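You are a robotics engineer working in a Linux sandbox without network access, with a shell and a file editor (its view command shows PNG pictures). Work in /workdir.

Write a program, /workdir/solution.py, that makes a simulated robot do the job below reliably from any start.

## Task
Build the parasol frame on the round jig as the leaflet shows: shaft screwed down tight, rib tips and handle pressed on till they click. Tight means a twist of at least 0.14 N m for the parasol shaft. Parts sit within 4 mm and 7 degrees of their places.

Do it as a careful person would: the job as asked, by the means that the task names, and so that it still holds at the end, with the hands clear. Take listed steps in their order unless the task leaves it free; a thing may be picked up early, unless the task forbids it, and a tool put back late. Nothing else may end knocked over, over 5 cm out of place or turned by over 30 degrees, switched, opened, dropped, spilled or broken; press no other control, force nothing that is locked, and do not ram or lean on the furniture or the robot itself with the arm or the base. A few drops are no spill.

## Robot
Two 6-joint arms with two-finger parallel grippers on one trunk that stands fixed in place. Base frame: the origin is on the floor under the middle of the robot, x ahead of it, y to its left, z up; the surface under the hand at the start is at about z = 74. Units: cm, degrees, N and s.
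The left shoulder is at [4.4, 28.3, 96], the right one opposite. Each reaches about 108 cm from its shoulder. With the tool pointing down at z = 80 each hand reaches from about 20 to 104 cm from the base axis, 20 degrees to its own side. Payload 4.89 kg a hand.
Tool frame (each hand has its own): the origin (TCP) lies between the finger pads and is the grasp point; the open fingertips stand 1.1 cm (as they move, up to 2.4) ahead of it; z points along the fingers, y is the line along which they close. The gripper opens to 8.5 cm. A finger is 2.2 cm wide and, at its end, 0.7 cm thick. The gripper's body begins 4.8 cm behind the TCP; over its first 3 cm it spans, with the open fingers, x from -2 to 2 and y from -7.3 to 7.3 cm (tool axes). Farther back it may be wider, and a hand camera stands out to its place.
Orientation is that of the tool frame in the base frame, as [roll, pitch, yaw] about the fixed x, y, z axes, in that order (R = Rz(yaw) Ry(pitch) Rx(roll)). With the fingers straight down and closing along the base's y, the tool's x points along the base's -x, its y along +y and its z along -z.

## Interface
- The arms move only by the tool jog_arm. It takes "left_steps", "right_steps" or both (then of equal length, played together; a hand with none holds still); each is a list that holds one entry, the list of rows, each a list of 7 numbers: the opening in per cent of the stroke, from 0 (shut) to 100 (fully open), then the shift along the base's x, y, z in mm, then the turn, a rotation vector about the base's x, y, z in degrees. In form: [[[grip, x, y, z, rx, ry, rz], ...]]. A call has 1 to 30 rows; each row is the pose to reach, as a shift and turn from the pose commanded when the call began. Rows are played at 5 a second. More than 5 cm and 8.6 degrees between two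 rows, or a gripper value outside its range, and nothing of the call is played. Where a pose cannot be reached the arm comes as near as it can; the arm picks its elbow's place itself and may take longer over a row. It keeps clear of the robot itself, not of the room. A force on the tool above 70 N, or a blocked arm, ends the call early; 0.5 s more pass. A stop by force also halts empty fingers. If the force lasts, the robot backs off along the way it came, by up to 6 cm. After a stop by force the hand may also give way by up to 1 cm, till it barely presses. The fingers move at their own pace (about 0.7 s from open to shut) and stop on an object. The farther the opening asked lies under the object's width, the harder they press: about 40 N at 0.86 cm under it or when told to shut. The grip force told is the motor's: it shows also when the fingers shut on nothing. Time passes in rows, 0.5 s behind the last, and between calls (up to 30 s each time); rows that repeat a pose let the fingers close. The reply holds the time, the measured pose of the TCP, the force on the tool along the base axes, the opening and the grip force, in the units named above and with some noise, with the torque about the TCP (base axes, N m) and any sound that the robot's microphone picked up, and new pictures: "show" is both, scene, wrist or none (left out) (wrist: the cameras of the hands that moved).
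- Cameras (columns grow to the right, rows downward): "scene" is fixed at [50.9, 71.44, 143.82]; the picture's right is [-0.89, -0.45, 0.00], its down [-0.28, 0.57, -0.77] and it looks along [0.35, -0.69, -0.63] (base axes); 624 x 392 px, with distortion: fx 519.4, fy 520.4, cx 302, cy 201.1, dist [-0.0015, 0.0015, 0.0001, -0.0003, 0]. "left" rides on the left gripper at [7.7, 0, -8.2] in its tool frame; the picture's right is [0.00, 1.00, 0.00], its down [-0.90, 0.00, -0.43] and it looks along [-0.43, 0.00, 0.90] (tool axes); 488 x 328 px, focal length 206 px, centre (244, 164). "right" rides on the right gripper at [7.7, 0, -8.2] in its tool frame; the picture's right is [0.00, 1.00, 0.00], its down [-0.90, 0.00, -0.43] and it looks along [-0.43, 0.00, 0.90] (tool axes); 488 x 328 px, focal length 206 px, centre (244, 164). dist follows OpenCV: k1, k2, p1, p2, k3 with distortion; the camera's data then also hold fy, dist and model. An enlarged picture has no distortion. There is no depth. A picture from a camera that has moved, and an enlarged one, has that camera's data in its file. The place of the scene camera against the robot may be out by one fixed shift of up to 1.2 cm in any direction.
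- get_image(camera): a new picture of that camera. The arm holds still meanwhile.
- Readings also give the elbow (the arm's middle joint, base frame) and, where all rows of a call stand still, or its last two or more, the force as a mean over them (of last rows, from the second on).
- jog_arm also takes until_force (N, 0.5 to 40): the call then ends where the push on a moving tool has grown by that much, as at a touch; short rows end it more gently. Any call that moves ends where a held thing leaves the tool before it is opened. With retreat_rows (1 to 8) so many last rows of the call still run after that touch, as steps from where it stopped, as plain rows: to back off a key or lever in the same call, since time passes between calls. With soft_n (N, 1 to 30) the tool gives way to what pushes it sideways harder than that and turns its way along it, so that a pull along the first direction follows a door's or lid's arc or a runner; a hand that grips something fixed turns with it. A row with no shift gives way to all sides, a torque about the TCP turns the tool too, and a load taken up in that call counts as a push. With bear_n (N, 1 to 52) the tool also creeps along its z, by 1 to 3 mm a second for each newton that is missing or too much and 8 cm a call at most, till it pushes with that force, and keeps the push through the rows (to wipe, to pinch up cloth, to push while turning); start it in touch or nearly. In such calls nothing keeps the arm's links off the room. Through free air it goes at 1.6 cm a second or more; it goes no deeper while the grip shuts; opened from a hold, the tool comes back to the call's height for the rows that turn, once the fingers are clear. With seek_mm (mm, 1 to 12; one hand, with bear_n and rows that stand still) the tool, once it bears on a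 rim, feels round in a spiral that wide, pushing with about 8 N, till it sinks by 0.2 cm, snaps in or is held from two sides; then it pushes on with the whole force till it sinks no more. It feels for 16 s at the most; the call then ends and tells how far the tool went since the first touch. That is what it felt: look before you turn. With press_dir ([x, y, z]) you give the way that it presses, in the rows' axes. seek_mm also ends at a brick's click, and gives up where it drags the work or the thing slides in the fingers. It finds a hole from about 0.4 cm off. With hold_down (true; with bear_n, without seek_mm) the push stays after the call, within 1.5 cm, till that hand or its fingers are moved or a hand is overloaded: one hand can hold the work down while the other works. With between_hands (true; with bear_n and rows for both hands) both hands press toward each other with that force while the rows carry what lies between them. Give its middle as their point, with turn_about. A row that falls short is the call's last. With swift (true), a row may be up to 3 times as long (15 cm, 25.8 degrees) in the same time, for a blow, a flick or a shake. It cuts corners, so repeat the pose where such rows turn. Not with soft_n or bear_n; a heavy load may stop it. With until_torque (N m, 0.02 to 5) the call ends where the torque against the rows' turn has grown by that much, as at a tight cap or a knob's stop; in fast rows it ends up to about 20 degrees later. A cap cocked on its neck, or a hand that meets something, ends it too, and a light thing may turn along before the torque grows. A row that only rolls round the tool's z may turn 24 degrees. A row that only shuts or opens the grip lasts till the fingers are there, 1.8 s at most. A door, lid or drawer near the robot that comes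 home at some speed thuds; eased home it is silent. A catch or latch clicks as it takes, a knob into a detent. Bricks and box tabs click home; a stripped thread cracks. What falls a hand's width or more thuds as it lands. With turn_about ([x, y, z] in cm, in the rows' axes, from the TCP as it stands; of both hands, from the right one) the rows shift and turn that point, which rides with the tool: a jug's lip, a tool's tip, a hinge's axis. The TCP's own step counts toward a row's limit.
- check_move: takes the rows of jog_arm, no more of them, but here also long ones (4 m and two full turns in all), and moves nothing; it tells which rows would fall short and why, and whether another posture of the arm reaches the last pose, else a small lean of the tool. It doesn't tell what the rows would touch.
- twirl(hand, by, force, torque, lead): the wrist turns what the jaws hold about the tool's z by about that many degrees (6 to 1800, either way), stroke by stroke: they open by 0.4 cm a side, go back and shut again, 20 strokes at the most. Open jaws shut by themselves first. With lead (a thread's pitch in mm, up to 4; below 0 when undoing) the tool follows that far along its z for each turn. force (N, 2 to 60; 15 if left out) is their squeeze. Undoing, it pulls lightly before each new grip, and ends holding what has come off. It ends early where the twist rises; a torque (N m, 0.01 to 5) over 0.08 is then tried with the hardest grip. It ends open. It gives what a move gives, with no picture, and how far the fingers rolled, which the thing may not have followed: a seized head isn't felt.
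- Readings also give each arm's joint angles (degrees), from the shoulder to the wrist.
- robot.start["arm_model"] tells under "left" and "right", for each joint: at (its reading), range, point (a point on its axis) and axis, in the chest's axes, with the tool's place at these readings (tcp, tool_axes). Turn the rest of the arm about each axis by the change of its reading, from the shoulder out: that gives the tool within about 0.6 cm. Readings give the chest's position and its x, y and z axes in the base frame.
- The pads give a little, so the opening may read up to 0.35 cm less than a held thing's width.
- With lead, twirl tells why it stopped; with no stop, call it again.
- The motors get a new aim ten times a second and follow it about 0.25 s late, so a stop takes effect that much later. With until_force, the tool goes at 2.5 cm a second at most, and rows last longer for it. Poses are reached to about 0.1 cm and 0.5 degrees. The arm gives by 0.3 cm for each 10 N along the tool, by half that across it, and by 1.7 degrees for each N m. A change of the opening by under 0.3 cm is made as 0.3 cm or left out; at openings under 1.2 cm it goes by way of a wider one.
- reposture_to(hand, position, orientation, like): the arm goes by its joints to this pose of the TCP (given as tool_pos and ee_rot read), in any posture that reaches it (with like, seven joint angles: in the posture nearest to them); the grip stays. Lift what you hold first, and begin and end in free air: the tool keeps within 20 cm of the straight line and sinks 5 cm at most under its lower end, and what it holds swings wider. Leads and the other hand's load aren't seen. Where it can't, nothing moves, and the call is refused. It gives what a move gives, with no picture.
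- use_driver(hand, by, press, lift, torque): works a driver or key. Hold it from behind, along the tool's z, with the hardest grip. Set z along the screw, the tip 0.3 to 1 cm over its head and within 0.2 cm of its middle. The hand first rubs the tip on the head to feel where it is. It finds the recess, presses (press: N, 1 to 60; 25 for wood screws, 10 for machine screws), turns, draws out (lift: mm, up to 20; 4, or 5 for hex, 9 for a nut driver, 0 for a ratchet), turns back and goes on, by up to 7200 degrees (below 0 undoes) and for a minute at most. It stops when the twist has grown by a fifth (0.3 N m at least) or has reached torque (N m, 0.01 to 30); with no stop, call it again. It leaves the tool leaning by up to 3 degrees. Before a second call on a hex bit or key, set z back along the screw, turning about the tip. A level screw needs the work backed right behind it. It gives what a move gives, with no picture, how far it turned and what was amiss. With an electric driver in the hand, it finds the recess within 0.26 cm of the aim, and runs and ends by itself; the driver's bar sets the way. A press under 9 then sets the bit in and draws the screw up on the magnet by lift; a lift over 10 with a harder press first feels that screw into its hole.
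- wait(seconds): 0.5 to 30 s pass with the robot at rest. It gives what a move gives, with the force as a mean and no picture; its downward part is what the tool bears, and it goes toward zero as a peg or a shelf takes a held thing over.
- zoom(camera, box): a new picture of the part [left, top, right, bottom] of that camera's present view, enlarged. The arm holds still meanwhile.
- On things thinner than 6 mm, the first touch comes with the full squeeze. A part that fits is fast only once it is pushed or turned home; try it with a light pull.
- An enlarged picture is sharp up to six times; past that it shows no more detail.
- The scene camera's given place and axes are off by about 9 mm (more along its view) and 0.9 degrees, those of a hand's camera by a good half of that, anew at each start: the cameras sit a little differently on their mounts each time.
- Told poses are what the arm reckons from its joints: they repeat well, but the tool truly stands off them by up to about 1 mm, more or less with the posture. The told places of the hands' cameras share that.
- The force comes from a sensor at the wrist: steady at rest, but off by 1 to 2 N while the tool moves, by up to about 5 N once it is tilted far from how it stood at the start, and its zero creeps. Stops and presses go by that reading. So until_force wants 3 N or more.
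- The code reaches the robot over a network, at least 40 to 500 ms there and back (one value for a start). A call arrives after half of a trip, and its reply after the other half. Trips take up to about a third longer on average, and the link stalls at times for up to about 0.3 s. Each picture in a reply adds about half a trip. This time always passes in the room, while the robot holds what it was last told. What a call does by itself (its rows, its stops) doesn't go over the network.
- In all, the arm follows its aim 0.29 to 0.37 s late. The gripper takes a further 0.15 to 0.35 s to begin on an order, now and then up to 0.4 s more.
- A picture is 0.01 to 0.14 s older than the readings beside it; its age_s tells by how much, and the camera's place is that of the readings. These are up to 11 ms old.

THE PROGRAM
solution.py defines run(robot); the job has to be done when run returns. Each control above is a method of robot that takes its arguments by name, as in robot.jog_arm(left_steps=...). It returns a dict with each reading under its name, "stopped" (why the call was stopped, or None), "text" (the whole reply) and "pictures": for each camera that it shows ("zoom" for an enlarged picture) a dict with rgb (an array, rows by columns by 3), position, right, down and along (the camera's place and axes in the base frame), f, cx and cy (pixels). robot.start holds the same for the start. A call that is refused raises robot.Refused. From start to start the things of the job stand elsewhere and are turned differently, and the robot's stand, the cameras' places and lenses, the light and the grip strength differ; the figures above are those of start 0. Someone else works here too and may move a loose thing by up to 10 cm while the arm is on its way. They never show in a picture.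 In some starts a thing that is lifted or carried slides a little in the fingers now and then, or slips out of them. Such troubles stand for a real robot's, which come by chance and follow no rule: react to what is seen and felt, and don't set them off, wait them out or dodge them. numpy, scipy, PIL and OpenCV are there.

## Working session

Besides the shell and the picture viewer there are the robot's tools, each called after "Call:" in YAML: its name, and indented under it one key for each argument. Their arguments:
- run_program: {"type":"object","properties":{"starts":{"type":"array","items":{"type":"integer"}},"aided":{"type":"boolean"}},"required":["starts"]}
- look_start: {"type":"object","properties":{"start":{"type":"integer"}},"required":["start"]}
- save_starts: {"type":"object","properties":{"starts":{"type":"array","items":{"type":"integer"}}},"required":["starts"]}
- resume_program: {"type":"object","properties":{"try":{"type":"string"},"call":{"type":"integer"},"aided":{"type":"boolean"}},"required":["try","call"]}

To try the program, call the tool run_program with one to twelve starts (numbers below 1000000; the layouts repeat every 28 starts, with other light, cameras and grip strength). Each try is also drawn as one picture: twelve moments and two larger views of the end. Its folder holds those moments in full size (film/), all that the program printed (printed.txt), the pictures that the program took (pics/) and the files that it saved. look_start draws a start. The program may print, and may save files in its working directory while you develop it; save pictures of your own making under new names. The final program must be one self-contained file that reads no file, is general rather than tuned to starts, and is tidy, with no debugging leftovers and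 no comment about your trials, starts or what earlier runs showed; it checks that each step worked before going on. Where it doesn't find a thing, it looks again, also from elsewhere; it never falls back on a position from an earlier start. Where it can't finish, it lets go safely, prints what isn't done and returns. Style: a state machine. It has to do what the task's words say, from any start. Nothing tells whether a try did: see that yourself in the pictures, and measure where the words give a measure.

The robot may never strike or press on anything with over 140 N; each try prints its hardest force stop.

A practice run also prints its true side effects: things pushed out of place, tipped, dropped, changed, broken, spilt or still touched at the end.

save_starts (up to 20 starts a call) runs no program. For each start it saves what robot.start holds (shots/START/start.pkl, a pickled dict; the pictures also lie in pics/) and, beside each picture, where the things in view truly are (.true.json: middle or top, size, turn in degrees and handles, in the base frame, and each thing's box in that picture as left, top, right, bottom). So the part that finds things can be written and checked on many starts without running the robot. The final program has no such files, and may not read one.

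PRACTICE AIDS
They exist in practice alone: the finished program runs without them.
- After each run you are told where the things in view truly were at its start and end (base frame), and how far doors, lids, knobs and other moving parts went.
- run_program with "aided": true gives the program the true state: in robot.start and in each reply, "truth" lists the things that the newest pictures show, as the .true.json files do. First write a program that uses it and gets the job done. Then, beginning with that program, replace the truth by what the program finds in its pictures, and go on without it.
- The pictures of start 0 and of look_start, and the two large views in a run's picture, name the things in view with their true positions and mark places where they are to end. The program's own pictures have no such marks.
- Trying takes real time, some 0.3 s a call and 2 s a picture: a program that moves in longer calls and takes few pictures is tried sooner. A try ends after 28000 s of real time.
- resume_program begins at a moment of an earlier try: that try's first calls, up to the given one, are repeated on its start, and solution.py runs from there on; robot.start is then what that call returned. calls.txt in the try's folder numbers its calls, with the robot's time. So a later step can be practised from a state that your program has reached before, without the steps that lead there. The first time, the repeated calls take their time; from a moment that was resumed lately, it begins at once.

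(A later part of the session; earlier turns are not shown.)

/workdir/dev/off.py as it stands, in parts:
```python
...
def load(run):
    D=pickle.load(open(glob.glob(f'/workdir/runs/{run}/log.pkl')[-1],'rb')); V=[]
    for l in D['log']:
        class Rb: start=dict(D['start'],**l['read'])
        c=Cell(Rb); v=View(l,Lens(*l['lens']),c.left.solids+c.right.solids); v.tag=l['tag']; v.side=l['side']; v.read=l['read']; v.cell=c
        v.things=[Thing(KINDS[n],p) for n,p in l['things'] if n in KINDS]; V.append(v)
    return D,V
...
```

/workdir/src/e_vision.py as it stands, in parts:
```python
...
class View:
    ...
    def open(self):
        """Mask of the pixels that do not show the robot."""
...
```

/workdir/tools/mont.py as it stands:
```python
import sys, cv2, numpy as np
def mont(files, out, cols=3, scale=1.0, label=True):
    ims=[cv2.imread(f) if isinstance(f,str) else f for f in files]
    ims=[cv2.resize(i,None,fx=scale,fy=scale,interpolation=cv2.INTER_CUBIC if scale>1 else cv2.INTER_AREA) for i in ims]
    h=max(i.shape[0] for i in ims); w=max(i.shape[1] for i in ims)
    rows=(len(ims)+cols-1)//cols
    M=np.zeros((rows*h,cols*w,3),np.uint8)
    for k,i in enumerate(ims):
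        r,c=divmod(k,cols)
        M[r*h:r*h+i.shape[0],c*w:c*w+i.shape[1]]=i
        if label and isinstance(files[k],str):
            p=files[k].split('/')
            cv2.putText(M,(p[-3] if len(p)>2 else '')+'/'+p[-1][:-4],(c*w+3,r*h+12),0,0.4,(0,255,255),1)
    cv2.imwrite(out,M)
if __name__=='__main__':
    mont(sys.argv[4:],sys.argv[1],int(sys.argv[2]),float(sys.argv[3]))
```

```bash
cd /workdir && cat src/j_*.py src/k_*.py
```

```text
# ---------------------------------------------------------------- handling parts

TOUCH = 4.0
THREAD_LEAD = 0.11
SEATED_TWIST = 0.08
NEEDED_TWIST = 0.14
AIMED_TWIST = 0.28


@dataclass(eq=False)
class Seat:
    """Where a part belongs: at `offset` in the frame of the part in the `base` seat.

    It meets the base `entry` before it is home, and a light push brings it to within `short` of home.
    A part that clicks is then pushed with `push` at the most.
    """
    kind: Kind
    base: object = None
    offset: np.ndarray = None
    entry: float = 0.0
    short: float = 0.0
    push: float = 0.0
    part: Thing = None

    @property
    def pose(self):
        return self.base.part.pose @ self.offset

    @property
    def axis(self):
        return self.pose[:3, 2]

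    @property
    def place(self):
        return Place(self.pose, (self.entry + 0.7) * self.axis, self)

    def height(self, pose):
        return (origin(pose) - origin(self.pose)) @ self.axis


def close_up(thing, centre, radius):
    """Some points of a thing, drawn in to within `radius` of a centre."""
    offsets = apply(thing.pose, thing.kind.points[::max(len(thing.kind.points) // 25, 1)]) - centre
    return centre + unit(offsets) * np.minimum(norm(offsets, axis=1, keepdims=True), radius)


def reach_in(arm, target):
    if arm.line(target, step=0.45, until_force=2 * TOUCH):
        raise Trouble(f"the {arm.side} hand met something before it was in place")
    arm.settle(target)


def take(arm, part, grasp, target):
    """Grips a part with the tool at `target`. Close above a surface, the fingers go down to it first."""
    width = grasp.station.width
    pads = balls(moved(target, hand_solids(width)[:2]))
    gap = gaps(arm.cell.scenery(part), pads[:, :3] - 0.45 * Z, pads[:, 3]).min() + 0.45
    if gap < 0.42:
        reach_in(arm, shift(z=0.45 - gap) @ target)
        arm.line(shift(z=-0.4 - gap) @ target, step=0.07, until_force=TOUCH)
        growth = fingertip(width) - fingertip(width + PLAY)
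        if growth > 0.05:
            arm.line(arm.pose @ shift(z=-growth))
    else:
        reach_in(arm, target)
    arm.grip(width - grasp.station.squeeze)
    if not (arm.gripping and -0.5 < arm.width - width < 0.25):
        found = arm.width
        arm.grip(width + PLAY)
        raise Trouble(f"the fingers closed to {found:.2f} cm on the {part.kind.name}, which is {width} cm wide")
    offset, rotation = difference(inv(arm.pose) @ target, frame())
    arm.load, arm.station = part, grasp.station
    arm.hold = frame(offset * [1, 0, 1]) @ turn(Y, rotation[1]) @ inv(grasp.pose)


def check_hold(arm):
    if not arm.gripping:
        raise Trouble(f"the {arm.load.kind.name} has left the fingers")


def draw_out(arm, way):
    stopped = arm.line(frame(way) @ arm.pose, step=0.5, until_force=5 * TOUCH)
    check_hold(arm)
    if stopped:
        raise Trouble(f"the {arm.load.kind.name} does not come free")


def let_go(arm):
    """Opens the fingers and draws them back."""
    arm.load = None
    arm.grip(max(arm.width, arm.station.width) + PLAY)
    arm.line(arm.pose @ shift(z=-APPROACH), step=0.9)


def feel_in(arm, seat, target):
    """Leads the held part into its seat, for which the tool is at `target`; tells whether it went in."""
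    for height in sorted({max(seat.entry - 1.5, 0), 0.8 * (seat.entry > 4), 0}, reverse=True):
        if arm.line(frame((height - 0.3) * seat.axis) @ target, step=0.12, until_force=TOUCH + 1):
            break
    check_hold(arm)
    return seat.height(arm.load.pose) < seat.short + 0.35


def press_home(arm, seat):
    """Pushes the held part on, a little at a time, till it has clicked and bears on its seat; tells whether it has."""
    start, rest = arm.pose, arm.force
    push = depth = 0.0
    while push < (3 * TOUCH if arm.cell.clicks else seat.push) and depth < seat.short + 0.9:
        if arm.line(frame(-(depth + 0.15) * seat.axis) @ start):
            break
        push, depth = (arm.force - rest) @ seat.axis, (origin(start) - origin(arm.pose)) @ seat.axis
    for _ in range(3):
        if (push := (arm.force - rest) @ seat.axis) > TOUCH:
            arm.line(frame(0.018 * push * seat.axis) @ arm.pose)
    return arm.cell.clicks > 0


def back_off(arm):
    """Draws the hand a little away from whatever it is close to."""
    solids = arm.cell.obstacles(arm)
    if arm.room(arm.joints[None], solids)[0] > 0.6:
        return
    back = -arm.pose[:3, 2]
    poses = frame(np.multiply.outer([1, 2, 3], unit(np.array([back, back + Z, Z])))) @ arm.pose
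    joints = inverse(arm.sign, poses)
    rooms = [arm.room(way, solids).sum() if np.isfinite(way).all() else -np.inf for way in joints.swapaxes(0, 1)]
    arm.line(poses[-1, np.argmax(rooms)], step=0.45, until_force=3 * TOUCH)


def push_back(cell, leaflet, distance):
    """Slides the leaflet backward, with the fingertips low on its middle."""
    way, best = leaflet.pose[:3, 0], (np.inf,)
    tools = (VIEW_DIRECTIONS[VIEW_DIRECTIONS[:, :3, 2] @ way > 0.3, None] @ VIEW_ROLLS).reshape(-1, 4, 4)
    tools = np.concatenate([frame(apply(leaflet.pose @ SHEET, [-2.6, 0, height])) @ tools @ shift(z=-fingertip(1))
                            for height in (3, 6.5)])
    for arm in cell.arms:
        joints = inverse(arm.sign, np.stack([tools, frame((distance + 2.5) * way) @ tools]))
        costs = strain(joints).max(0) + np.abs(lean(tools) - 45) / 20 + 3 * np.abs(tools[:, :3, 1] @ way) + tools[:, 2, 3] / 3
        for i in np.argsort(costs):
            if costs[i] < best[0] and arm.clearance(joints[:, i], cell.scenery(leaflet) + arm.other.parked, 1).min() > 0.6:
                best = costs[i], arm, tools[i], arm.clearance(joints[0, i], leaflet.solids, 1)
    if np.isinf(best[0]):
        raise Trouble("no hand has room to slide the leaflet back")
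    _, arm, tool, gap = best
    arm.other.park()
    arm.opening = 1
    arm.travel(tool)
    arm.line(frame((gap / SHEET[0, 0] + distance) * way) @ tool, step=0.25, until_force=4 * TOUCH)
    arm.line(tool)
    leaflet.pose = frame(distance * way) @ leaflet.pose


def find_stroke(cell, shaft, station, span):
    """The arm and the tool poses with which a station of the shaft is turned farthest clockwise, up to `span`."""
    angles, best = np.arange(360, -360, -6), (-np.inf, None, None)
    for arm, tilt in itertools.product(cell.arms, range(-70, 71, 10)):
        grasp = grasp_pose(station, tilt)
        body = balls(moved(grasp, hand_solids(station.width)[4:]))
        if gaps(SHAFT.solids, body[:, :3], body[:, 3]).min() < 0.7:
            continue
        tools = shaft.pose @ turn(Z, angles) @ grasp
        joints = inverse(arm.sign, np.stack([tools, tools @ shift(z=-APPROACH)]))
        costs = strain(joints).max(0)
        good = costs < 5
        if good.any():
            good[good] = arm.clearance(joints[:, good], cell.scenery(shaft), station.width + 2 * PLAY).min(0) > 0.3
        good[1:] &= np.abs(np.diff(joints[0], axis=0)).max(1) < 14
        for first in np.flatnonzero(good):
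            count = np.argmin(np.r_[good[first:first + span // 6 + 1], False])
            merit = 50 * count / span - costs[first:first + count].mean() - abs(tilt) / 60
            if count > 5 and merit > best[0]:
                best = merit, arm, tools[first:first + count]
    if best[1] is None:
        raise Trouble("no hand has room to turn the shaft")
    _, arm, tools = best
    arm.other.park()
    arm.opening, arm.station = station.width + 2 * PLAY, station
    arm.travel(tools[0] @ shift(z=-APPROACH))
    reach_in(arm, tools[0])
    return arm, tools


def twist_felt(arm, shaft):
    """The torque on the tool about the shaft's axis, in N m."""
    return (arm.reading("moment") + np.cross(origin(arm.pose) - origin(shaft.pose), arm.force) / 100) @ shaft.pose[:3, 2]


def run_down(cell, shaft):
    """Screws the shaft down by its rod, which slips in the fingers before the thread can come to harm."""
    arm, tools = find_stroke(cell, shaft, SHAFT.stations[-1], 200)
    turns = (len(tools) - 1) / 60
    for _ in range(int(9 / turns)):
        arm.grip(0)
        arm.play(frame(np.outer(np.linspace(0, -THREAD_LEAD * turns, len(tools)), Z)) @ tools)
        loaded = twist_felt(arm, shaft)
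        arm.grip(arm.station.width + 2 * PLAY)
        if loaded - twist_felt(arm, shaft) > SEATED_TWIST:
            return let_go(arm)
        arm.play(tools[::-1])
    raise Trouble("the shaft turns without seating")


def tighten(cell, shaft):
    """Turns the shaft on by its nut, in small steps; returns the twist that it took."""
    arm, tools = find_stroke(cell, shaft, Station(shift(z=2.8), 2.0), 60)
    felt = 0.0
    for _ in range(8):
        rest = twist_felt(arm, shaft)
        arm.grip(0)
        for angle in np.arange(3, 6 * len(tools) - 5, 3):
            arm.line(about(origin(shaft.pose), turn(shaft.pose[:3, 2], -angle)) @ tools[0])
            if twist_felt(arm, shaft) - rest > AIMED_TWIST:
                break
        loaded = twist_felt(arm, shaft)
        arm.grip(arm.station.width + 2 * PLAY)
        felt = loaded - twist_felt(arm, shaft)
        if felt > (NEEDED_TWIST + AIMED_TWIST) / 2:
            break
        arm.play(tools[angle // 6::-1])
    let_go(arm)
    return felt
# ---------------------------------------------------------------- the job

SETBACKS_PER_PART = 8
LEAFLET_SHIFT = 2.8


class State(Enum):
    ORIENT = auto()
    SURVEY = auto()
    MAKE_ROOM = auto()
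    PLAN = auto()
    PICK = auto()
    SET_DOWN = auto()
    INSERT = auto()
    PRESS = auto()
    CHECK = auto()
    SCREW = auto()
    RECOVER = auto()
    FINISH = auto()


class Job:
    """The state machine: each state is a method that does one step and returns the next state."""

    def __init__(self, robot):
        self.cell = Cell(robot)
        self.jig = Seat(JIG)
        self.crown = Seat(CROWN, self.jig, FORKS[0] @ shift(z=1.6), 1.8)
        self.ribs = [Seat(RIB, self.jig, fork @ shift(RIB_PIN[0], 0, RIB_PIN[1]), 1.2) for fork in FORKS]
        self.shaft = Seat(SHAFT, self.crown, shift(z=4.3), 1.3, short=0.45)
        self.steps = [[self.crown], self.ribs, [Seat(KEEPER, self.crown, shift(z=3.4), 2.2)], [self.shaft],
                      [Seat(RUNNER, self.shaft, shift(z=4), 11)],
                      [Seat(HANDLE, self.shaft, shift(z=12.6), 2.4, short=0.3, push=60)],
                      [Seat(TIP, rib, RIB_END, SPIGOT, short=0.72, push=35) for rib in self.ribs]]
        self.roomy, self.tight, self.setbacks = False, False, 0
        self.views, self.leg, self.part = [], None, None

    def run(self):
        state = State.ORIENT
        while state is not State.FINISH:
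            try:
                state = getattr(self, state.name.lower())()
            except (Trouble, self.cell.robot.Refused) as trouble:
                print(f"{state.name}: {trouble}")
                self.setbacks += 1
                state = State.RECOVER if self.setbacks < SETBACKS_PER_PART else State.FINISH
        self.finish()

    @property
    def fitted(self):
        return [seat.part for step in self.steps for seat in step if seat.part]

    @property
    def empty_seats(self):
        """The empty seats of the first unfinished step, the farthest first."""
        seats = next((empty for step in self.steps if (empty := [seat for seat in step if not seat.part])), [])
        return sorted(seats, key=lambda seat: -apply(seat.pose, seat.kind.middle)[0])

    @property
    def holder(self):
        return next((arm for arm in self.cell.arms if arm.load), None)

    def orient(self):
        self.jig.part = orient(self.cell)
        return State.SURVEY

    def survey(self):
        self.views = survey(self.cell, self.jig.part, self.fitted, self.views)
        return State.PLAN if self.roomy else State.MAKE_ROOM

    def make_room(self):
        """The leaflet may stand so close that the far rib tips cannot be put on; it is then slid back a little."""
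        tips = np.vstack([carried(TIP, self.jig.part.pose @ rib.offset @ RIB_END @ shift(z=SPIGOT)) for rib in self.ribs])
        self.roomy = True
        for leaflet in (thing for thing in self.cell.things if thing.kind is LEAFLET):
            if gaps(leaflet.solids, tips[:, :3], tips[:, 3]).min() < 1.6:
                push_back(self.cell, leaflet, LEAFLET_SHIFT)
                return State.SURVEY
        return State.PLAN

    def plan(self):
        """Chooses the next part, and the arm and grasp for its next leg."""
        if self.shaft.part and not self.tight:
            return State.SCREW
        if not self.empty_seats:
            return State.FINISH
        seat = self.empty_seats[0]
        loose = [thing for thing in self.cell.things if thing.kind is seat.kind and thing not in self.fitted]
        if not loose:
            raise Trouble(f"no loose {seat.kind.name} is in sight")
        starts = [] if self.holder else [Place(part.pose, owner=part) for part in loose]
        goals, between = [each.place for each in self.empty_seats], []
        if seat.kind is not RIB:
            goals, between = goals[:1], stopovers(self.cell, seat.kind)
        elif starts:
            start, goal = hardest_pair(self.cell, RIB, starts, goals)
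            starts, goals, between = [start], [goal], goals
        self.leg = Planner(self.cell, seat.kind, starts, between, goals).first_leg
        if self.leg is None:
            raise Trouble(f"no grasp brings the {seat.kind.name} to its place")
        return self.delivery() if self.holder else State.PICK

    def delivery(self):
        return State.INSERT if self.leg.end.owner else State.SET_DOWN

    def pick(self):
        """Looks at the part once more from close by, takes it and lifts it."""
        arm, grasp, start, _ = self.leg
        self.part = part = start.owner
        arm.other.park()
        arm.opening = grasp.station.width + PLAY
        arm.travel(start.pose @ grasp.pose @ shift(z=-APPROACH))
        view = arm.picture(close_up(part, apply(start.pose, origin(grasp.station.pose)), 7))
        guess = match(part.kind, start.pose, RESTING, [view], self.cell.scenery(part), drift=0)
        if guess.support < 0.5:
            raise Trouble(f"the {part.kind.name} is not where it was seen")
        part.pose = guess.pose
        offset, rotation = difference(guess.pose @ grasp.pose, start.pose @ grasp.pose)
        if norm(offset) > 0.5 or norm(rotation) > 8:
            self.setbacks += 0.25
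            return State.PLAN if self.setbacks < SETBACKS_PER_PART else State.FINISH
        take(arm, part, grasp, guess.pose @ grasp.pose)
        draw_out(arm, start.way_out)
        return self.delivery()

    def set_down(self):
        """Puts the held part on the table, once the spot is seen to be bare."""
        arm, _, _, end = self.leg
        arm.other.park()
        arm.travel(frame(end.way_out) @ end.pose @ inv(arm.hold))
        check_hold(arm)
        target = end.pose @ inv(arm.hold)
        if not arm.line(shift(z=0.6) @ target, step=0.45, until_force=TOUCH + 1):
            arm.line(shift(z=-0.6) @ target, step=0.08, until_force=TOUCH)
        check_hold(arm)
        self.part.pose[2, 3] = end.pose[2, 3]
        let_go(arm)
        return State.PLAN

    def align(self, arm, seat, trust):
        """Measures, with both hand cameras, how the part sits in the fingers and how the things that take it stand."""
        part, cell = arm.load, self.cell
        marks = list({mark.part for mark in (self.jig, self.crown, seat.base) if mark.part})
        points = close_up(part, origin(part.pose), 9 if part.kind is RIB else 4)
        points = np.vstack([points, points - 1.5 * seat.axis, points - 3.5 * seat.axis * (part.kind is not RIB)])
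        own = arm.picture(points)
        ray = unit(points.mean(0) - origin(own.pose))
        other = arm.other.watch(points, cell.scenery(part, *marks) + arm.solids,
                                [ray, 0.7 * np.cross(ray, arm.pose[:3, 1]), 0.6 * seat.axis])
        fits = []
        for slack, credit in ((HELD_FAST, trust), (SLID, 0)):
            guesses = [Guess(part.kind, part.pose, slack, arm.pose @ shift(z=1.5), cell.scenery(part))]
            guesses += [Guess(mark.kind, mark.pose, mark.kind.wobble, mark.pose, cell.scenery(mark)) for mark in marks]
            refine(guesses, [own, other], 0.5, drift=0.1)
            fits.append((guesses[0].support + credit, guesses))
        held, *guesses = max(fits, key=lambda fit: fit[0])[1]
        if held.support < 0.5:
            raise Trouble(f"the {part.kind.name} is not seen in the fingers as it was taken")
        arm.hold = inv(arm.pose) @ held.pose
        for mark, guess in zip(marks, guesses):
            if mark.kind is not JIG and guess.support > 0.4:
                mark.pose = guess.pose

    def insert(self):
        """Brings the part before its seat and leads it in, trying a little aside if it catches."""
        arm, _, _, end = self.leg
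        seat = end.owner
        spin = min(seat.kind.spins, key=lambda spin: norm(difference(seat.pose @ spin, end.pose)[1]))
        arm.other.park()
        arm.travel(frame(end.way_out) @ end.pose @ inv(arm.hold))
        for attempt in range(7):
            check_hold(arm)
            if attempt % 3 == 0:
                self.align(arm, seat, 0.04 if attempt % 2 == 0 else -0.04)
            aside = origin(turn(Z, 137.5 * attempt) @ shift(0.08 * np.sqrt(attempt)))
            target = seat.pose @ frame(aside) @ spin @ inv(arm.hold)
            arm.settle(frame(end.way_out) @ target)
            self.cell.clicks = 0
            if feel_in(arm, seat, target):
                return State.PRESS if seat.push else State.CHECK
            draw_out(arm, end.way_out - seat.height(self.part.pose) * seat.axis)
        self.cell.mishaps.append(target)
        raise Trouble(f"the {seat.kind.name} does not go in")

    def press(self):
        if not press_home(self.leg.arm, self.leg.end.owner):
            raise Trouble(f"the {self.part.kind.name} has not clicked")
        return State.CHECK

    def check(self):
        """Lets go, and sees with both cameras that the part stays in its seat."""
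        arm, seat, part = self.leg.arm, self.leg.end.owner, self.part
        let_go(arm)
        points = close_up(part, origin(part.pose), 15)
        guess = Guess(part.kind, part.pose, (0.3, 0.3, 0.3, 1.5, 1.5, 1.5), around=self.cell.scenery(part))
        refine([guess], [each.picture(points) for each in self.cell.arms], 0.5, drift=0.08)
        if (guess.support < 0.45 or not -0.35 < seat.height(guess.pose) < 0.35 + seat.short * (not seat.push)
                or angle_between(guess.pose[:3, 2], seat.axis) > 7):
            raise Trouble(f"the {part.kind.name} is not seen in its place")
        part.pose = seat.pose @ turn(Z, heading((inv(seat.pose) @ guess.pose)[:3, 0]))
        seat.part, self.setbacks = part, 0
        return State.PLAN

    def screw(self):
        run_down(self.cell, self.shaft.part)
        felt = tighten(self.cell, self.shaft.part)
        if felt < NEEDED_TWIST + 0.03:
            raise Trouble(f"the shaft took a twist of only {felt:.2f} N m")
        self.tight = True
        return State.PLAN

    def recover(self):
        """Gets the hands free. A part that is still held is planned for anew, any other is looked for."""
        for arm in self.cell.arms:
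            if arm.gripping != bool(arm.load):
                arm.load = None
                arm.grip(arm.width + PLAY)
            back_off(arm)
        if self.holder:
            return State.PLAN
        return State.SURVEY if self.jig.part else State.ORIENT

    def finish(self):
        for arm in self.cell.arms:
            try:
                arm.park()
            except (Trouble, self.cell.robot.Refused) as trouble:
                print(trouble)
        missing = [seat.kind.name for step in self.steps for seat in step if not seat.part]
        missing += [] if self.tight else ["tightening the shaft"]
        print("Not done: " + ", ".join(missing) if missing else "The parasol frame is built.")


def run(robot):
    Job(robot).run()
```

```bash
cd /workdir && ls . dev tools tmp runs 2>/dev/null | head -120; cat dev/log.py dev/j1.py tools/res.py tools/mk.sh
```

```text
.:
__pycache__
bak
dev
pics
runs
shots
solution.py
src
start0
tmp
tools

dev:
base0.py
cal0.py
cal1.py
e1.py
e2.py
e3.py
e4.py
e5.py
e6.py
exp.py
j1.py
kin0.py
log.py
meas.py
meas2.py
meas3.py
off.py
rot.py
s1.py
vis0.py

runs:
002_start0
003_start0
004_start0
005_start0
006_start0
006_start1
006_start2
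006_start8
007_start0
008_start0
009_start0
010_start0
011_start0
012_start0
013_start0
014_start0
015_start4
016_start0
016_start11
016_start13
016_start5
016_start8
016_start9
017_start0
018_start1
018_start10
018_start11
018_start12
018_start13
018_start2
018_start3
018_start4
018_start5
018_start6
018_start7
018_start8

tmp:
c1.py
c2.py
c3.py
cal0.pkl
cal1.pkl
col.py
k1.txt
k2.txt
kfit.py
lay.pkl
lens0.pkl
m.png
m2.png
m_left.png
m_right.png
t1.py
t2.py

tools:
crop.py
e
ed.py
kin.py
mk.sh
mont.py
ortho.py
res.py
sf.py
showlog.py
st.py
sv.py
tr
ts.py
import pickle,time,traceback
np.set_printoptions(precision=2,suppress=True,linewidth=200)
LOG=[]; TAG=['']; TRUTH={}; EXTRA={}
def six(M): return np.r_[origin(M),rotation_vector(M[:3,:3])]
_call=Cell.call
def call(self,control,**a):
    r=_call(self,control,**a)
    if r.get('pictures') and control in('zoom','get_image'):
        p=list(r['pictures'].values())[0]; arm=getattr(self,a['camera'])
        LOG.append(dict(p,tag=TAG[0],side=a['camera'],read={k:v for k,v in self.readings.items() if k not in('pictures','text','arm_model')},
                        lens=(arm.lens.mount,arm.lens.scale,arm.lens.gain),things=[(t.kind.name,t.pose.copy()) for t in self.things]))
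    return r
Cell.call=call
def dump(robot):
    pickle.dump(dict(log=LOG,start=robot.start,**EXTRA),open('log.pkl','wb'))
import base64,zlib
NCALL=[0]; SNAPS={}; TRACE=[]
def note(*a):
    TRACE.append(' '.join(str(x) for x in a))
_call2=Cell.call
def call2(self,control,**a):
    NCALL[0]+=1
    r=_call2(self,control,**a)
    if control=='jog_arm':
        s='left' if 'left_steps' in a else 'right'
        note('    ',NCALL[0],s[0],len(a[s+'_steps'][0]),'uf' if 'until_force' in a else '',r[s+'_tool_pos'],'F',r[s+'_wrist_force'],'M',r[s+'_moment'],'w',r[s+'_gripper_width'],r[s+'_grip_force'],r.get('heard') or '',(r['stopped'] or '')[:70])
    elif LOG:
        LOG[-1]['truth']=r.get('truth'); note('    ',NCALL[0],control,a.get('camera'),'pic',len(LOG)-1)
    return r
Cell.call=call2
_refine=refine
def refine(guesses,views,*a,**k):
    before=[g.pose for g in guesses]; _refine(guesses,views,*a,**k)
    if TAG[0] not in('orient','survey'):
        for g,b in zip(guesses,before): note('  fit',g.kind.name,'sup %.2f seen %.2f'%(g.support,g.seen),'d',six(inv(b)@g.pose))
        if LOG: LOG[-1].setdefault('fits',[]).append([(g.kind.name,g.pose) for g in guesses])
def snap(job):
    c=job.cell; seats=[job.jig]+[s for st in job.steps for s in st]
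    return dict(things=[(t.kind.name,t.pose.tolist()) for t in c.things],seats=[c.things.index(s.part) if s.part in c.things else None for s in seats],tight=job.tight,
        table=np.array(c.table).tolist(),lens=[(a.lens.mount.tolist(),float(a.lens.scale),a.lens.gain.tolist(),a.opening,a.camera.tolist(),float(a.first_view.told_focal)) for a in c.arms])
def restore(robot,S):
    global table_corners
    robot.start['pictures']={s:robot.get_image(camera=s)['pictures'][s] for s in('left','right')}; NCALL[0]+=2
    job=Job(robot); c=job.cell; K={k.name:k for k in(JIG,*INVENTORY)}
    c.things=[Thing(K[n],np.array(p)) for n,p in S['things']]; job.tight=S['tight']
    for s,i in zip([job.jig]+[s for st in job.steps for s in st],S['seats']): s.part=None if i is None else c.things[i]
    for a,l in zip(c.arms,S['lens']): a.lens.mount,a.lens.scale,a.lens.gain,a.opening=np.array(l[0]),l[1],np.array(l[2]),l[3]
    tc=table_corners; table_corners=lambda v,l:tuple(np.array(S['table'])); furnish(c,None,S['table'][0][2]); table_corners=tc
    job.orient=lambda:State.PLAN
    return job
def wrap(name):
    f=getattr(Job,name)
    def g(self):
        TAG[0]=name
        if name=='plan' and not self.holder: SNAPS[NCALL[0]]=snap(self)
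        note(name.upper(),'call',NCALL[0],'t',self.cell.readings['t'])
        try: r=f(self)
        except Exception as e: note('  !!',e); raise
        if name=='plan' and r in(State.PICK,State.INSERT,State.SET_DOWN):
            arm,gr,st,en=self.leg; note('  leg',arm.side,(st.owner if st else self.part).kind.name,'w',gr.station.width,'c',gr.cost,'lean',st and lean(st.pose@gr.pose).round(),lean(en.pose@gr.pose).round(),st and origin(st.pose),origin(en.pose))
        return r
    setattr(Job,name,g)
for s in State: wrap(s.name.lower())
RESUME=None
def run(robot):
    try:
        if RESUME: NCALL[0]=RESUME[0]
        job=restore(robot,RESUME[1]) if RESUME else Job(robot)
        job.run(); print('t',job.cell.readings['t'],'calls',NCALL[0],'cpu',round(time.process_time()))
    except Exception: print(traceback.format_exc()[-900:])
    finally:
        EXTRA['snaps']=SNAPS; dump(robot); open('trace.txt','w').write('\n'.join(TRACE))
# usage: res.py RUN [call]  -> builds solution.py that resumes there
import sys,pickle,glob,subprocess
S=pickle.load(open(glob.glob(f'/workdir/runs/{sys.argv[1]}/log.pkl')[0],'rb'))['snaps']
if len(sys.argv)<3: print({k:sum(i is not None for i in v['seats'])-1 for k,v in S.items()}); sys.exit()
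k=int(sys.argv[2]); open('/workdir/tmp/resume.py','w').write(f'RESUME=({k},{S[k]!r})\n')
subprocess.run('tools/mk.sh src/*.py dev/log.py dev/j1.py tmp/resume.py '+' '.join(sys.argv[3:]),shell=True,cwd='/workdir')
#!/bin/bash
# usage: mk.sh files...  -> solution.py
cd /workdir; rm -f solution.py; for f in "$@"; do cat $f >> solution.py; echo -e "\n" >> solution.py; done; python3 -m py_compile solution.py && echo built
```

```bash
cd /workdir && cat tools/kin.py tmp/t1.py dev/off.py tools/e
```

```text
"""kinematic dry run of planning + routes"""
exec(open('/workdir/dev/off.py').read())
LAY=pickle.load(open('/workdir/tmp/lay.pkl','rb'))
class Fake:
    class Refused(Exception): pass
    def __init__(s,n):
        s.start=pickle.load(open(f'/workdir/shots/{n}/start.pkl','rb')); s.r=dict(s.start); s.calls=0
    def jog_arm(s,**a):
        s.calls+=1
        for side,sg in(('left',-1),('right',1)):
            if side+'_steps' in a:
                rows=np.array(a[side+'_steps'][0]); assert len(rows)<=30
                P0=frame(s.r[side+'_tool_pos'],Rotation.from_euler('xyz',s.r[side+'_ee_rot'],True).as_matrix()); prev=P0
                for row in rows:
                    P=about(origin(P0),twist(np.r_[row[1:4]/10,row[4:]]))@P0
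                    d,r=difference(P,prev); prev=P
                    if norm(d)>5 or norm(r)>8.6: raise s.Refused(f'step {norm(d)} {norm(r)}')
                    q=inverse(sg,P); s.top=max(getattr(s,'top',0),P[2,3])
                    if not np.isfinite(q[0]): print('   UNREACH',side,six(P)); break
                else:
                    s.r[side+'_tool_pos']=origin(P); s.r[side+'_ee_rot']=Rotation.from_matrix(P[:3,:3]).as_euler('xyz',True); s.r[side+'_joint angles']=np.insert(q,2,0)
                s.r[side+'_gripper_width']=rows[-1,0]*.085; s.r['t']+=len(rows)/5+1
        return dict(s.r)
def dry(n,verbose=True,only=None):
    rb=Fake(n%28); job=Job(rb); c=job.cell
    c.things=[Thing(KINDS[k],p.copy()) for k,p in LAY[n]]; jig=job.jig.part=next(t for t in c.things if t.kind is JIG)
    x,y,z=origin(jig.pose); g=globals(); _tc=g['table_corners']
    g['table_corners']=lambda v,l:(np.array([x-21,y-60,z]),np.array([x+37.5,y+60,z])); furnish(c,None,z); g['table_corners']=_tc
    out=[]; out.append(str(job.make_room()))
    while job.empty_seats:
        t=time.time()
        if only and job.empty_seats[0].kind.name not in only:
            s=job.empty_seats[0]; p=next(t for t in c.things if t.kind is s.kind and t not in job.fitted); p.pose=s.pose; s.part=p; job.tight=True; continue
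        try:
            st=job.plan(); tp=time.time()-t
            if st is State.SCREW:
                for stn,span in((SHAFT.stations[-1],200),(Station(shift(z=2.8),2.0),60)):
                    arm,tools=find_stroke(c,job.shaft.part,stn,span); arm.play(tools); let_go(arm)
                    out.append(f'  screw {arm.side[0]} lean{lean(tools[0]):.0f} span{6*len(tools)-6} {time.time()-t:.1f}s')
                job.tight=True; continue
            arm,grasp,start,end=job.leg; part=start.owner
            txt=f'{part.kind.name[-5:]:6s}{arm.side[0]} st{[i for i,s in enumerate(part.kind.stations) if s is grasp.station][0]} c{grasp.cost:.1f} lean {lean(start.pose@grasp.pose):.0f}>{lean(end.pose@grasp.pose):.0f} {origin(start.pose)[:2].round()}>{"seat %.0f"%heading(apply(end.pose,part.kind.middle)-jig.middle) if end.owner else origin(end.pose)[:2].round()} p{tp:.1f}s'
            out.append(txt)
            arm.other.park(); arm.opening=grasp.station.width+PLAY; arm.travel(start.pose@grasp.pose@shift(z=-APPROACH)); arm.line(start.pose@grasp.pose)
            arm.grip(grasp.station.width); arm.load,arm.station,arm.hold=part,grasp.station,inv(grasp.pose); arm.line(frame(start.way_out)@arm.pose)
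            rb.top=0; arm.travel(frame(end.way_out)@end.pose@grasp.pose); out[-1]+=f' h{rb.top-74:.0f}'
            if end.owner:
                seat=end.owner; marks=list({m.part for m in(job.jig,job.crown,seat.base) if m.part})
                pts=close_up(part,origin(part.pose),9 if part.kind is RIB else 4); pts=np.vstack([pts,pts-1.5*seat.axis,pts-3.5*seat.axis*(part.kind is not RIB)])
                own=unit(pts.mean(0)-origin(arm.pose@arm.camera)); Arm.picture=lambda s,p=None:None
                sol=c.scenery(part,*marks)+arm.solids
                arm.other.watch(pts,sol,[own,.7*np.cross(own,arm.pose[:3,1]),.6*seat.axis]); eye=origin(arm.other.pose@arm.other.camera)
                out[-1]+=f' d{norm(eye-pts.mean(0)):.0f} y{90-abs(90-angle_between(arm.pose[:3,1],pts.mean(0)-eye)):.0f} ax{angle_between(seat.axis,eye-pts.mean(0)):.0f} hid{hidden(sol,eye,pts+.3*unit(eye-pts)).mean():.1f}'
            arm.line(end.pose@grasp.pose); let_go(arm); part.pose=end.pose
            if end.owner: end.owner.part=part
            out[-1]+=f' {time.time()-t:.1f}s'
        except Trouble as e:
            out.append(f'TROUBLE {e}'); break
    print(f'== {n} t={rb.r["t"]:.0f} calls={rb.calls} legs={len(out)}'); print('\n'.join(out if verbose else out[-2:]),flush=True)
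    return job
if __name__=='__main__':
    for n in sys.argv[2:]: dry(int(n),True,None if sys.argv[1]=='all' else sys.argv[1].split(','))
exec(open('/workdir/tools/kin.py').read().split("if __name__")[0].replace("out.append(str(job.make_room()))","0"))
_l=linear_sum_assignment
def linear_sum_assignment(c): print(c.round().astype(int).T.tolist()); return _l(c)
dry(4,True,only=['rib','keeper disc','shaft','runner','handle','rib tip'])
import glob,pickle,sys,time,json
for f in sorted(glob.glob('/workdir/src/*.py')): exec(compile(open(f).read(),f,'exec'))
sys.path.insert(0,'/workdir/tools')
from mont import mont
np.set_printoptions(precision=2,suppress=True,linewidth=200)
KINDS={k.name:k for k in (JIG,*INVENTORY)}
def load(run):
    D=pickle.load(open(glob.glob(f'/workdir/runs/{run}/log.pkl')[-1],'rb')); V=[]
    for l in D['log']:
        class Rb: start=dict(D['start'],**l['read'])
        c=Cell(Rb); v=View(l,Lens(*l['lens']),c.left.solids+c.right.solids); v.tag=l['tag']; v.side=l['side']; v.read=l['read']; v.cell=c
        v.things=[Thing(KINDS[n],p) for n,p in l['things'] if n in KINDS]; V.append(v)
    return D,V
def show(v,gs=(),s=1,reach=.2,label=''):
    im=cv2.resize((255*np.clip(v.rgb[...,::-1]/230,0,1)**.8).astype('u1'),None,fx=s,fy=s,interpolation=cv2.INTER_CUBIC)
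    for g in gs:
        if isinstance(g,Thing): g=Guess(g.kind,g.pose,RESTING,around=[x for t in gs if t is not g for x in moved(t.pose,t.kind.solids)])
        P,F,O,_=g.edges(v,np.zeros(3),reach)
        for p,f,o in zip(P,F,O):
            cv2.circle(im,tuple(np.round((v.pixels(p)+.5)*s-.5).astype(int).tolist()),1 if s>1 else 0,(0,255,255) if o==o else (255,0,255),-1)
            if o==o and s>1: cv2.circle(im,tuple(np.round((v.pixels(p+o*f)+.5)*s-.5).astype(int).tolist()),0,(255,255,0))
    if v.pose[2,1]>0: im=im[::-1,::-1].copy()
    cv2.putText(im,label,(3,14*s),0,.5*s,(255,255,255),s)
    return im
def six(M): return np.r_[origin(M),rotation_vector(M[:3,:3])]
def truths(n):
    T={}
    for f in glob.glob(f'/workdir/shots/{n%28}/pics/*.true.json'):
        for t in json.load(open(f))['things']: T[t['name'],tuple(t['centre'])]=t
    return list(T.values())
#!/bin/bash
(echo "import sys; sys.path.insert(0,'/workdir/tools'); from ed import sub"; cat) | python3 -
```

```bash
cd /workdir && ls shots; python3 - <<'E'
import pickle,numpy as np
np.set_printoptions(precision=1,suppress=True)
L=pickle.load(open('tmp/lay.pkl','rb'))
for n in sorted(L):
    print(n,' '.join(f"{k[:4]} {p[:2,3]} {np.degrees(np.arctan2(p[1,0],p[0,0])):.0f}" for k,p in L[n] if k in('jig','rack','leaflet','tray','stand')))
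E
ls runs/018_start4 runs/017_start0 | head -40
```

```text
0
1
10
11
12
13
2
3
4
5
6
7
8
9
0 jig [82.2  1. ] 60 leaf [99.3  4. ] -1 rack [79.7 26.6] -19 stan [ 75.9 -20.3] 89 tray [ 68.1 -32. ] 3
1 jig [82.2 -4. ] 0 leaf [ 99. -10.] -1 rack [86.8 32.9] -0 stan [ 92.1 -36.6] 102 tray [ 67.  -38.2] 172
2 jig [82.2 -9. ] 60 leaf [100.2  -9.9] -1 rack [82.3 24.9] 23 stan [ 98.2 -41.6] 71 tray [ 74.9 -45. ] 16
3 jig [82.2  0.9] -0 leaf [98.6  3.2] 4 rack [83.7 35.7] 1 stan [ 80.7 -35.1] 111 tray [ 68.7 -33. ] 178
4 jig [92.2 -4. ] 60 leaf [107.4  -3.4] 7 rack [89.6 23.3] -29 stan [101.7 -35.5] 88 tray [ 82.4 -34.2] -172
5 jig [82.3 -9. ] 60 leaf [98.5 -3.5] -4 rack [72.9 18.7] 9 stan [ 83.8 -47. ] 118 tray [ 70.7 -38.8] -177
6 jig [82.2 -8.9] 60 leaf [97.9 -0.1] 2 rack [76.6 22.5] 16 stan [ 99.8 -39.2] 113 tray [ 72.  -44.3] -171
7 jig [87.3  1.1] 60 leaf [102.7   6.8] 2 rack [86.4 29.5] 16 stan [104.6 -24.4] 53 tray [ 72.6 -33.8] -177
8 jig [87.2  1. ] 60 leaf [101.3  -5.2] 3 rack [85.9 34.1] -16 stan [ 92.7 -21.5] 97 tray [ 72.5 -36.2] 177
9 jig [87.2  1. ] 0 leaf [104.7   2.9] -0 rack [94.5 35. ] -22 stan [ 86.6 -27.1] 83 tray [ 74.9 -33.9] 172
10 jig [87.2 -9. ] -0 leaf [104.2   0.3] 5 rack [84.9 26.5] 24 stan [103.9 -31.2] 120 tray [ 85.3 -48.1] 179
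11 jig [ 87.2 -14. ] 60 leaf [101.4  -6.7] 4 rack [82.5 23.4] -5 stan [104.6 -45. ] 100 tray [ 75.8 -43.4] 151
12 jig [82.2 -3.9] 60 leaf [97.5 -9.8] -1 rack [91.3 27.4] -31 stan [ 88.8 -32.1] 90 tray [ 66.4 -39.3] -1
13 jig [87.1  0.9] -0 leaf [100.3  11.7] 2 rack [82.8 25.7] -4 stan [105.3 -21.7] 59 tray [ 71.7 -34.7] -180
runs/017_start0:
calls.txt
film
film.png
log.pkl
pics
printed.txt
solution.py
trace.txt

runs/018_start4:
calls.txt
film
film.png
log.pkl
pics
printed.txt
solution.py
trace.txt
```

```bash
cd /workdir && ls runs/017_start0/film; python3 -c "
from PIL import Image
import glob
f=sorted(glob.glob('runs/017_start0/film/*'));print(Image.open(f[-1]).size)"; cat runs/018_start4/printed.txt | head -30; time python3 tools/kin.py all 4 2>&1 | tail -40
```

```text
00_0s.png
01_55s.png
02_107s.png
03_177s.png
04_295s.png
05_456s.png
06_733s.png
07_914s.png
08_1128s.png
09_1400s.png
10_1729s.png
11_2089s.png
(640, 400)
MAKE_ROOM: no hand has room to slide the leaflet back
PLAN: no grasp brings the rib to its place
PLAN: no grasp brings the rib to its place
PLAN: no grasp brings the rib to its place
PLAN: no grasp brings the rib to its place
PLAN: no grasp brings the rib to its place
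PLAN: no grasp brings the rib to its place
PLAN: no grasp brings the rib to its place
PLAN: no grasp brings the rib to its place
Not done: rib, keeper disc, shaft, runner, handle, rib tip, rib tip, rib tip, rib tip, rib tip, rib tip, tightening the shaft
t 1140.8 calls 470 cpu 180
Traceback (most recent call last):
  File "/workdir/tools/kin.py", line 62, in <module>
    for n in sys.argv[2:]: dry(int(n),True,None if sys.argv[1]=='all' else sys.argv[1].split(','))
                           ~~~^^^^^^^^^^^^^^^^^^^^^^^^^^^^^^^^^^^^^^^^^^^^^^^^^^^^^^^^^^^^^^^^^^^^
  File "/workdir/tools/kin.py", line 29, in dry
    out=[]; out.append(str(job.make_room()))
                           ~~~~~~~~~~~~~^^
  File "/workdir/src/k_job.py", line 77, in make_room
    push_back(self.cell, leaflet, LEAFLET_SHIFT)
    ~~~~~~~~~^^^^^^^^^^^^^^^^^^^^^^^^^^^^^^^^^^^
  File "/workdir/src/j_handling.py", line 143, in push_back
    raise Trouble("no hand has room to slide the leaflet back")
Trouble: no hand has room to slide the leaflet back
real	0m0.420s
user	0m0.528s
sys	0m0.051s
```

View /workdir/runs/017_start0/film/11_2089s.png

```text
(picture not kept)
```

```bash
cd /workdir && cat shots/4/pics/000_scene.true.json | python3 -c "
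import json,sys
d=json.load(sys.stdin)
for t in d['things']: print({k:v for k,v in t.items() if k!='box'})" | cut -c1-260 | head -30; python3 - <<'E'
import pickle
s=pickle.load(open('/workdir/shots/4/start.pkl','rb'))
for j in s['arm_model']['right']['joints'] if isinstance(s['arm_model']['right'],dict) and 'joints' in s['arm_model']['right'] else [s['arm_model']['right']]: print(j)
E
```

```text
{'name': 'red crown', 'centre': [77.0, -16.3, 76.8], 'size': [5.2, 5.2, 5.6], 'yaw': -26.0, 'tilt': 0, 'foot_top_z': [74.0, 79.6]}
{'name': 'parasol rib', 'centre': [93.2, 30.0, 78.2], 'size': [3.1, 0.4, 17.6], 'yaw': -29.0, 'tilt': 68, 'foot_top_z': [73.5, 82.9]}
{'name': 'parasol rib', 'centre': [91.7, 27.2, 78.2], 'size': [3.1, 0.4, 17.6], 'yaw': -29.0, 'tilt': 68, 'foot_top_z': [73.5, 82.9]}
{'name': 'parasol rib', 'centre': [90.3, 24.5, 78.2], 'size': [3.1, 0.4, 17.6], 'yaw': -29.0, 'tilt': 68, 'foot_top_z': [73.5, 82.9]}
{'name': 'parasol rib', 'centre': [88.8, 21.8, 78.2], 'size': [3.1, 0.4, 17.6], 'yaw': -29.0, 'tilt': 68, 'foot_top_z': [73.5, 82.9]}
{'name': 'parasol rib', 'centre': [87.3, 19.1, 78.2], 'size': [3.1, 0.4, 17.6], 'yaw': -29.0, 'tilt': 68, 'foot_top_z': [73.5, 82.9]}
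{'name': 'parasol rib', 'centre': [85.8, 16.3, 78.2], 'size': [3.1, 0.4, 17.6], 'yaw': -29.0, 'tilt': 68, 'foot_top_z': [73.5, 82.9]}
{'name': 'keeper disc', 'centre': [96.1, -53.1, 74.4], 'size': [4.8, 4.8, 0.9], 'yaw': -15.0, 'tilt': 0, 'foot_top_z': [74.0, 74.9]}
{'name': 'red runner', 'centre': [74.1, -51.9, 75.6], 'size': [2.4, 2.4, 3.2], 'yaw': 167.0, 'tilt': 0, 'foot_top_z': [74.0, 77.2]}
{'name': 'red rib tip', 'centre': [81.4, -26.6, 75.2], 'size': [1.0, 0.9, 2.6], 'yaw': -82.0, 'tilt': 90, 'foot_top_z': [74.8, 75.7]}
{'name': 'red rib tip', 'centre': [81.8, -29.6, 75.2], 'size': [1.0, 0.9, 2.6], 'yaw': -82.0, 'tilt': 90, 'foot_top_z': [74.8, 75.7]}
{'name': 'red rib tip', 'centre': [82.3, -32.7, 75.2], 'size': [1.0, 0.9, 2.6], 'yaw': -82.0, 'tilt': 90, 'foot_top_z': [74.8, 75.7]}
{'name': 'red rib tip', 'centre': [82.7, -35.8, 75.2], 'size': [1.0, 0.9, 2.6], 'yaw': -82.0, 'tilt': 90, 'foot_top_z': [74.8, 75.7]}
{'name': 'red rib tip', 'centre': [83.2, -38.8, 75.2], 'size': [1.0, 0.9, 2.6], 'yaw': -82.0, 'tilt': 90, 'foot_top_z': [74.8, 75.7]}
{'name': 'red rib tip', 'centre': [83.6, -41.9, 75.2], 'size': [1.0, 0.9, 2.6], 'yaw': -82.0, 'tilt': 90, 'foot_top_z': [74.8, 75.7]}
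{'name': 'parasol shaft', 'centre': [101.4, -40.5, 81.9], 'size': [2.0, 2.0, 15.0], 'yaw': -93.0, 'tilt': 0, 'foot_top_z': [74.4, 89.4]}
{'at': [-4.21, 0.18, 0.0, 102.81, 103.02, 90.0, -4.22], 'range': [[-170.0, 170.0], [-95.0, 112.0], [0.0, 0.0], [2.0, 164.0], [-66.0, 273.0], [-170.0, 170.0], [-175.0, 175.0]], 'point': [[6.0, -42.0, 0.0], [7.01, -28.24, 0.0], [7.01, -28.24, 0.0], [6.19, -41.31, 42.5], [44.28, -44.12, 33.68], [45.21, -31.45, 33.68], [55.19, -32.19, 23.69]], 'axis': [[0.0, 0.0, 1.0], [0.0735, 0.9973, 0.0], [0.0, 0.0, 0.0], [0.0735, 0.9973, 0.0], [-0.0735, -0.9973, 0.0], [-0.9973, 0.0735, -0.0004], [0.0004, 0.0, -1.0]], 'slides': [False, False, False, False, False, False, False], 'tcp': [55.19, -32.19, 9.48], 'tool_axes': [[-1.0, -0.0002, -0.0004], [-0.0002, 1.0, 0.0], [0.0004, 0.0, -1.0]]}
```

```bash
cd /workdir && tools/tr 018_start2 0 260 s | cut -c1-170 | head -60; cat tools/crop.py tools/sf.py
```

```text
ORIENT call 0 t .0
SURVEY call 44 t 127.3
MAKE_ROOM call 83 t 219.4
SURVEY call 86 t 249.3
 leg right crown w 5.2 c .0 lean .0 .0 [ 71.56 -25.97 73.91] [82.2 -8.96 75.49]
PICK call 115 t 306.4
 fit crown sup .87 seen 1.00 d [-. -. .1 .04 -.06 -.06]
INSERT call 120 t 335.2
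 !! the right arm stopped on its way: stopped in row 15 (right hand): the held thing left the tool; the commanded pose is now the measured one
RECOVER call 122 t 342.3
SURVEY call 124 t 347.2
 leg left crown w 5.2 c .0 lean 23.0 20.0 [66.82 -6.65 74.42] [82.2 -8.96 75.49]
PICK call 153 t 404.3
 fit crown sup .86 seen 1.00 d [-.03 .17 .05 1.43 .86 1.81]
INSERT call 159 t 439.8
 fit crown sup .64 seen 1.67 d [-.01 . -.01 -.37 .25 .01]
 fit crown sup .65 seen 1.68 d [-.01 . -.03 -.71 .5 -. ]
CHECK call 167 t 464.6
 fit crown sup .82 seen 1.91 d [-.02 -.05 -.03 -.68 .27 -.05]
 leg left rib w .4 c .3 lean 30.0 30.0 [72.93 25.88 75.28] [83.66 -9.8 77.74]
PICK call 171 t 468.8
 fit rib sup .95 seen .84 d [ .13 -.02 -. -.01 -. .06]
INSERT call 180 t 498.8
 fit rib sup .78 seen .99 d [-.01 -.01 .03 -. .07 .06]
 fit crown sup .64 seen .92 d [-.04 -.02 .01 -.13 -.18 -.16]
 fit rib sup .79 seen 1.00 d [-.09 -.02 .05 -.02 .2 .06]
 fit crown sup .64 seen .92 d [-.03 -.02 .02 -.13 -.18 -.16]
 fit rib sup .77 seen 1.00 d [-.04 .01 .18 .01 2. -.03]
 fit crown sup .62 seen .91 d [ .02 -.01 .01 -.1 .01 -.09]
 fit rib sup .78 seen 1.01 d [-.07 . .22 -. 2.25 .02]
 fit crown sup .63 seen .91 d [ .02 -.01 .02 -.12 .02 -.2 ]
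 fit rib sup .76 seen 1.02 d [-.01 -. .06 .01 .67 -.06]
 fit crown sup .63 seen .91 d [ .07 -.01 .01 -.08 .12 .26]
 fit rib sup .76 seen 1.00 d [ .01 -.01 .08 .01 .7 -.03]
 fit crown sup .63 seen .91 d [ .07 -.01 .01 -.08 .11 .22]
 !! the rib does not go in
RECOVER call 217 t 571.1
 leg left rib w .4 c .0 lean None 33.0 None [ 82.21 -10.64 77.74]
INSERT call 217 t 571.1
 fit rib sup .67 seen .98 d [-.01 .04 .04 -.02 .42 -.01]
 fit crown sup .64 seen .85 d [ .04 -.02 .01 -. .16 .32]
 fit rib sup .66 seen .98 d [-.03 .04 .05 -.04 .52 . ]
 fit crown sup .64 seen .85 d [ .04 -.02 .01 . .16 .33]
 fit rib sup .71 seen .94 d [-.02 -.05 .1 -.01 1.07 .09]
 fit crown sup .63 seen .83 d [ .01 -.04 . .02 .1 .02]
 fit rib sup .72 seen .93 d [ . -.07 .15 -. 1.27 .16]
 fit crown sup .63 seen .83 d [ .01 -.04 .01 .02 .11 .07]
 fit rib sup .70 seen .94 d [-.02 .01 .1 .01 1.05 -.07]
 fit crown sup .55 seen .80 d [ .02 -.06 . .13 .1 -.07]
 fit rib sup .72 seen .89 d [ .02 -. .14 -. 1.17 -.03]
 fit crown sup .56 seen .80 d [ .03 -.06 .01 .15 .12 -.1 ]
 !! the rib does not go in
RECOVER call 249 t 638.5
 leg left rib w .4 c .0 lean None 36.0 None [83.66 -8.12 77.74]
INSERT call 249 t 638.5
 fit rib sup .80 seen .86 d [-.02 -.02 .06 .03 .4 -.05]
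 fit crown sup .58 seen .95 d [ .01 -.04 . .06 -.18 .06]
 fit rib sup .82 seen .85 d [-.13 -.04 .1 .03 .64 .05]
 fit crown sup .56 seen .95 d [ .01 -.03 .01 .02 -.16 .1 ]
exec(open('/workdir/dev/off.py').read())
def crop(v,P,pts,half=1.6,size=380,label=''):
    c=v.pixels(P); r=half/v.grain(P); s=size/2/r
    M=np.array([[s,0,size/2-s*c[0]],[0,s,size/2-s*c[1]]])
    im=cv2.warpAffine((255*np.clip(v.rgb[...,::-1]/200,0,1)**.6).astype('u1'),M,(size,size),flags=cv2.INTER_CUBIC)
    for p in pts: cv2.circle(im,tuple(np.round((v.pixels(p)-c)*s+size/2).astype(int).tolist()),1,(0,255,255),-1)
    if v.pose[2,1]>0: im=im[::-1,::-1].copy()
    cv2.putText(im,label,(3,14),0,.5,(255,255,255),1); return im
if __name__=='__main__':
    D,V=load(sys.argv[1]); L=D['log']; ims=[]
    for i in map(int,sys.argv[2].split()):
        F=L[i]['fits'][-1]
        for j in(i-1,i):
            pts=[outline(pc,p,V[j],150 if n=='rib' else 20)[0] for n,p in F if n!='jig' for pc in KINDS[n].shapes.values()]
            pts+=[apply(p@RIB_END,[[0,0,z] for z in(0,.45,.9,SPIGOT)]) for n,p in F if n=='rib']
            ims.append(crop(V[j],apply(F[0][1],[0,0,-.8]),np.vstack(pts),float(sys.argv[3]),label=str(j)))
    mont(ims,'/workdir/tmp/m.png',4,1)
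# sf.py cols scale RUN "idx" [RUN "idx" ...] : logged views with their final fits
exec(open('/workdir/dev/off.py').read())
ims=[]
for run,idx in zip(sys.argv[3::2],sys.argv[4::2]):
    D,V=load(run); L=D['log']
    for i in map(int,idx.split()):
        f=L[i].get('fits') or L[min(i+1,len(L)-1)].get('fits') or [[]]
        ims.append(show(V[i],[Thing(KINDS[n],p) for n,p in f[-1 if L[i]['tag']!='pick' else 0]],2,label=f'{run[-2:]}/{i} {V[i].tag} {V[i].side}'))
mont(ims,'/workdir/tmp/m.png',int(sys.argv[1]),float(sys.argv[2])/2)
```

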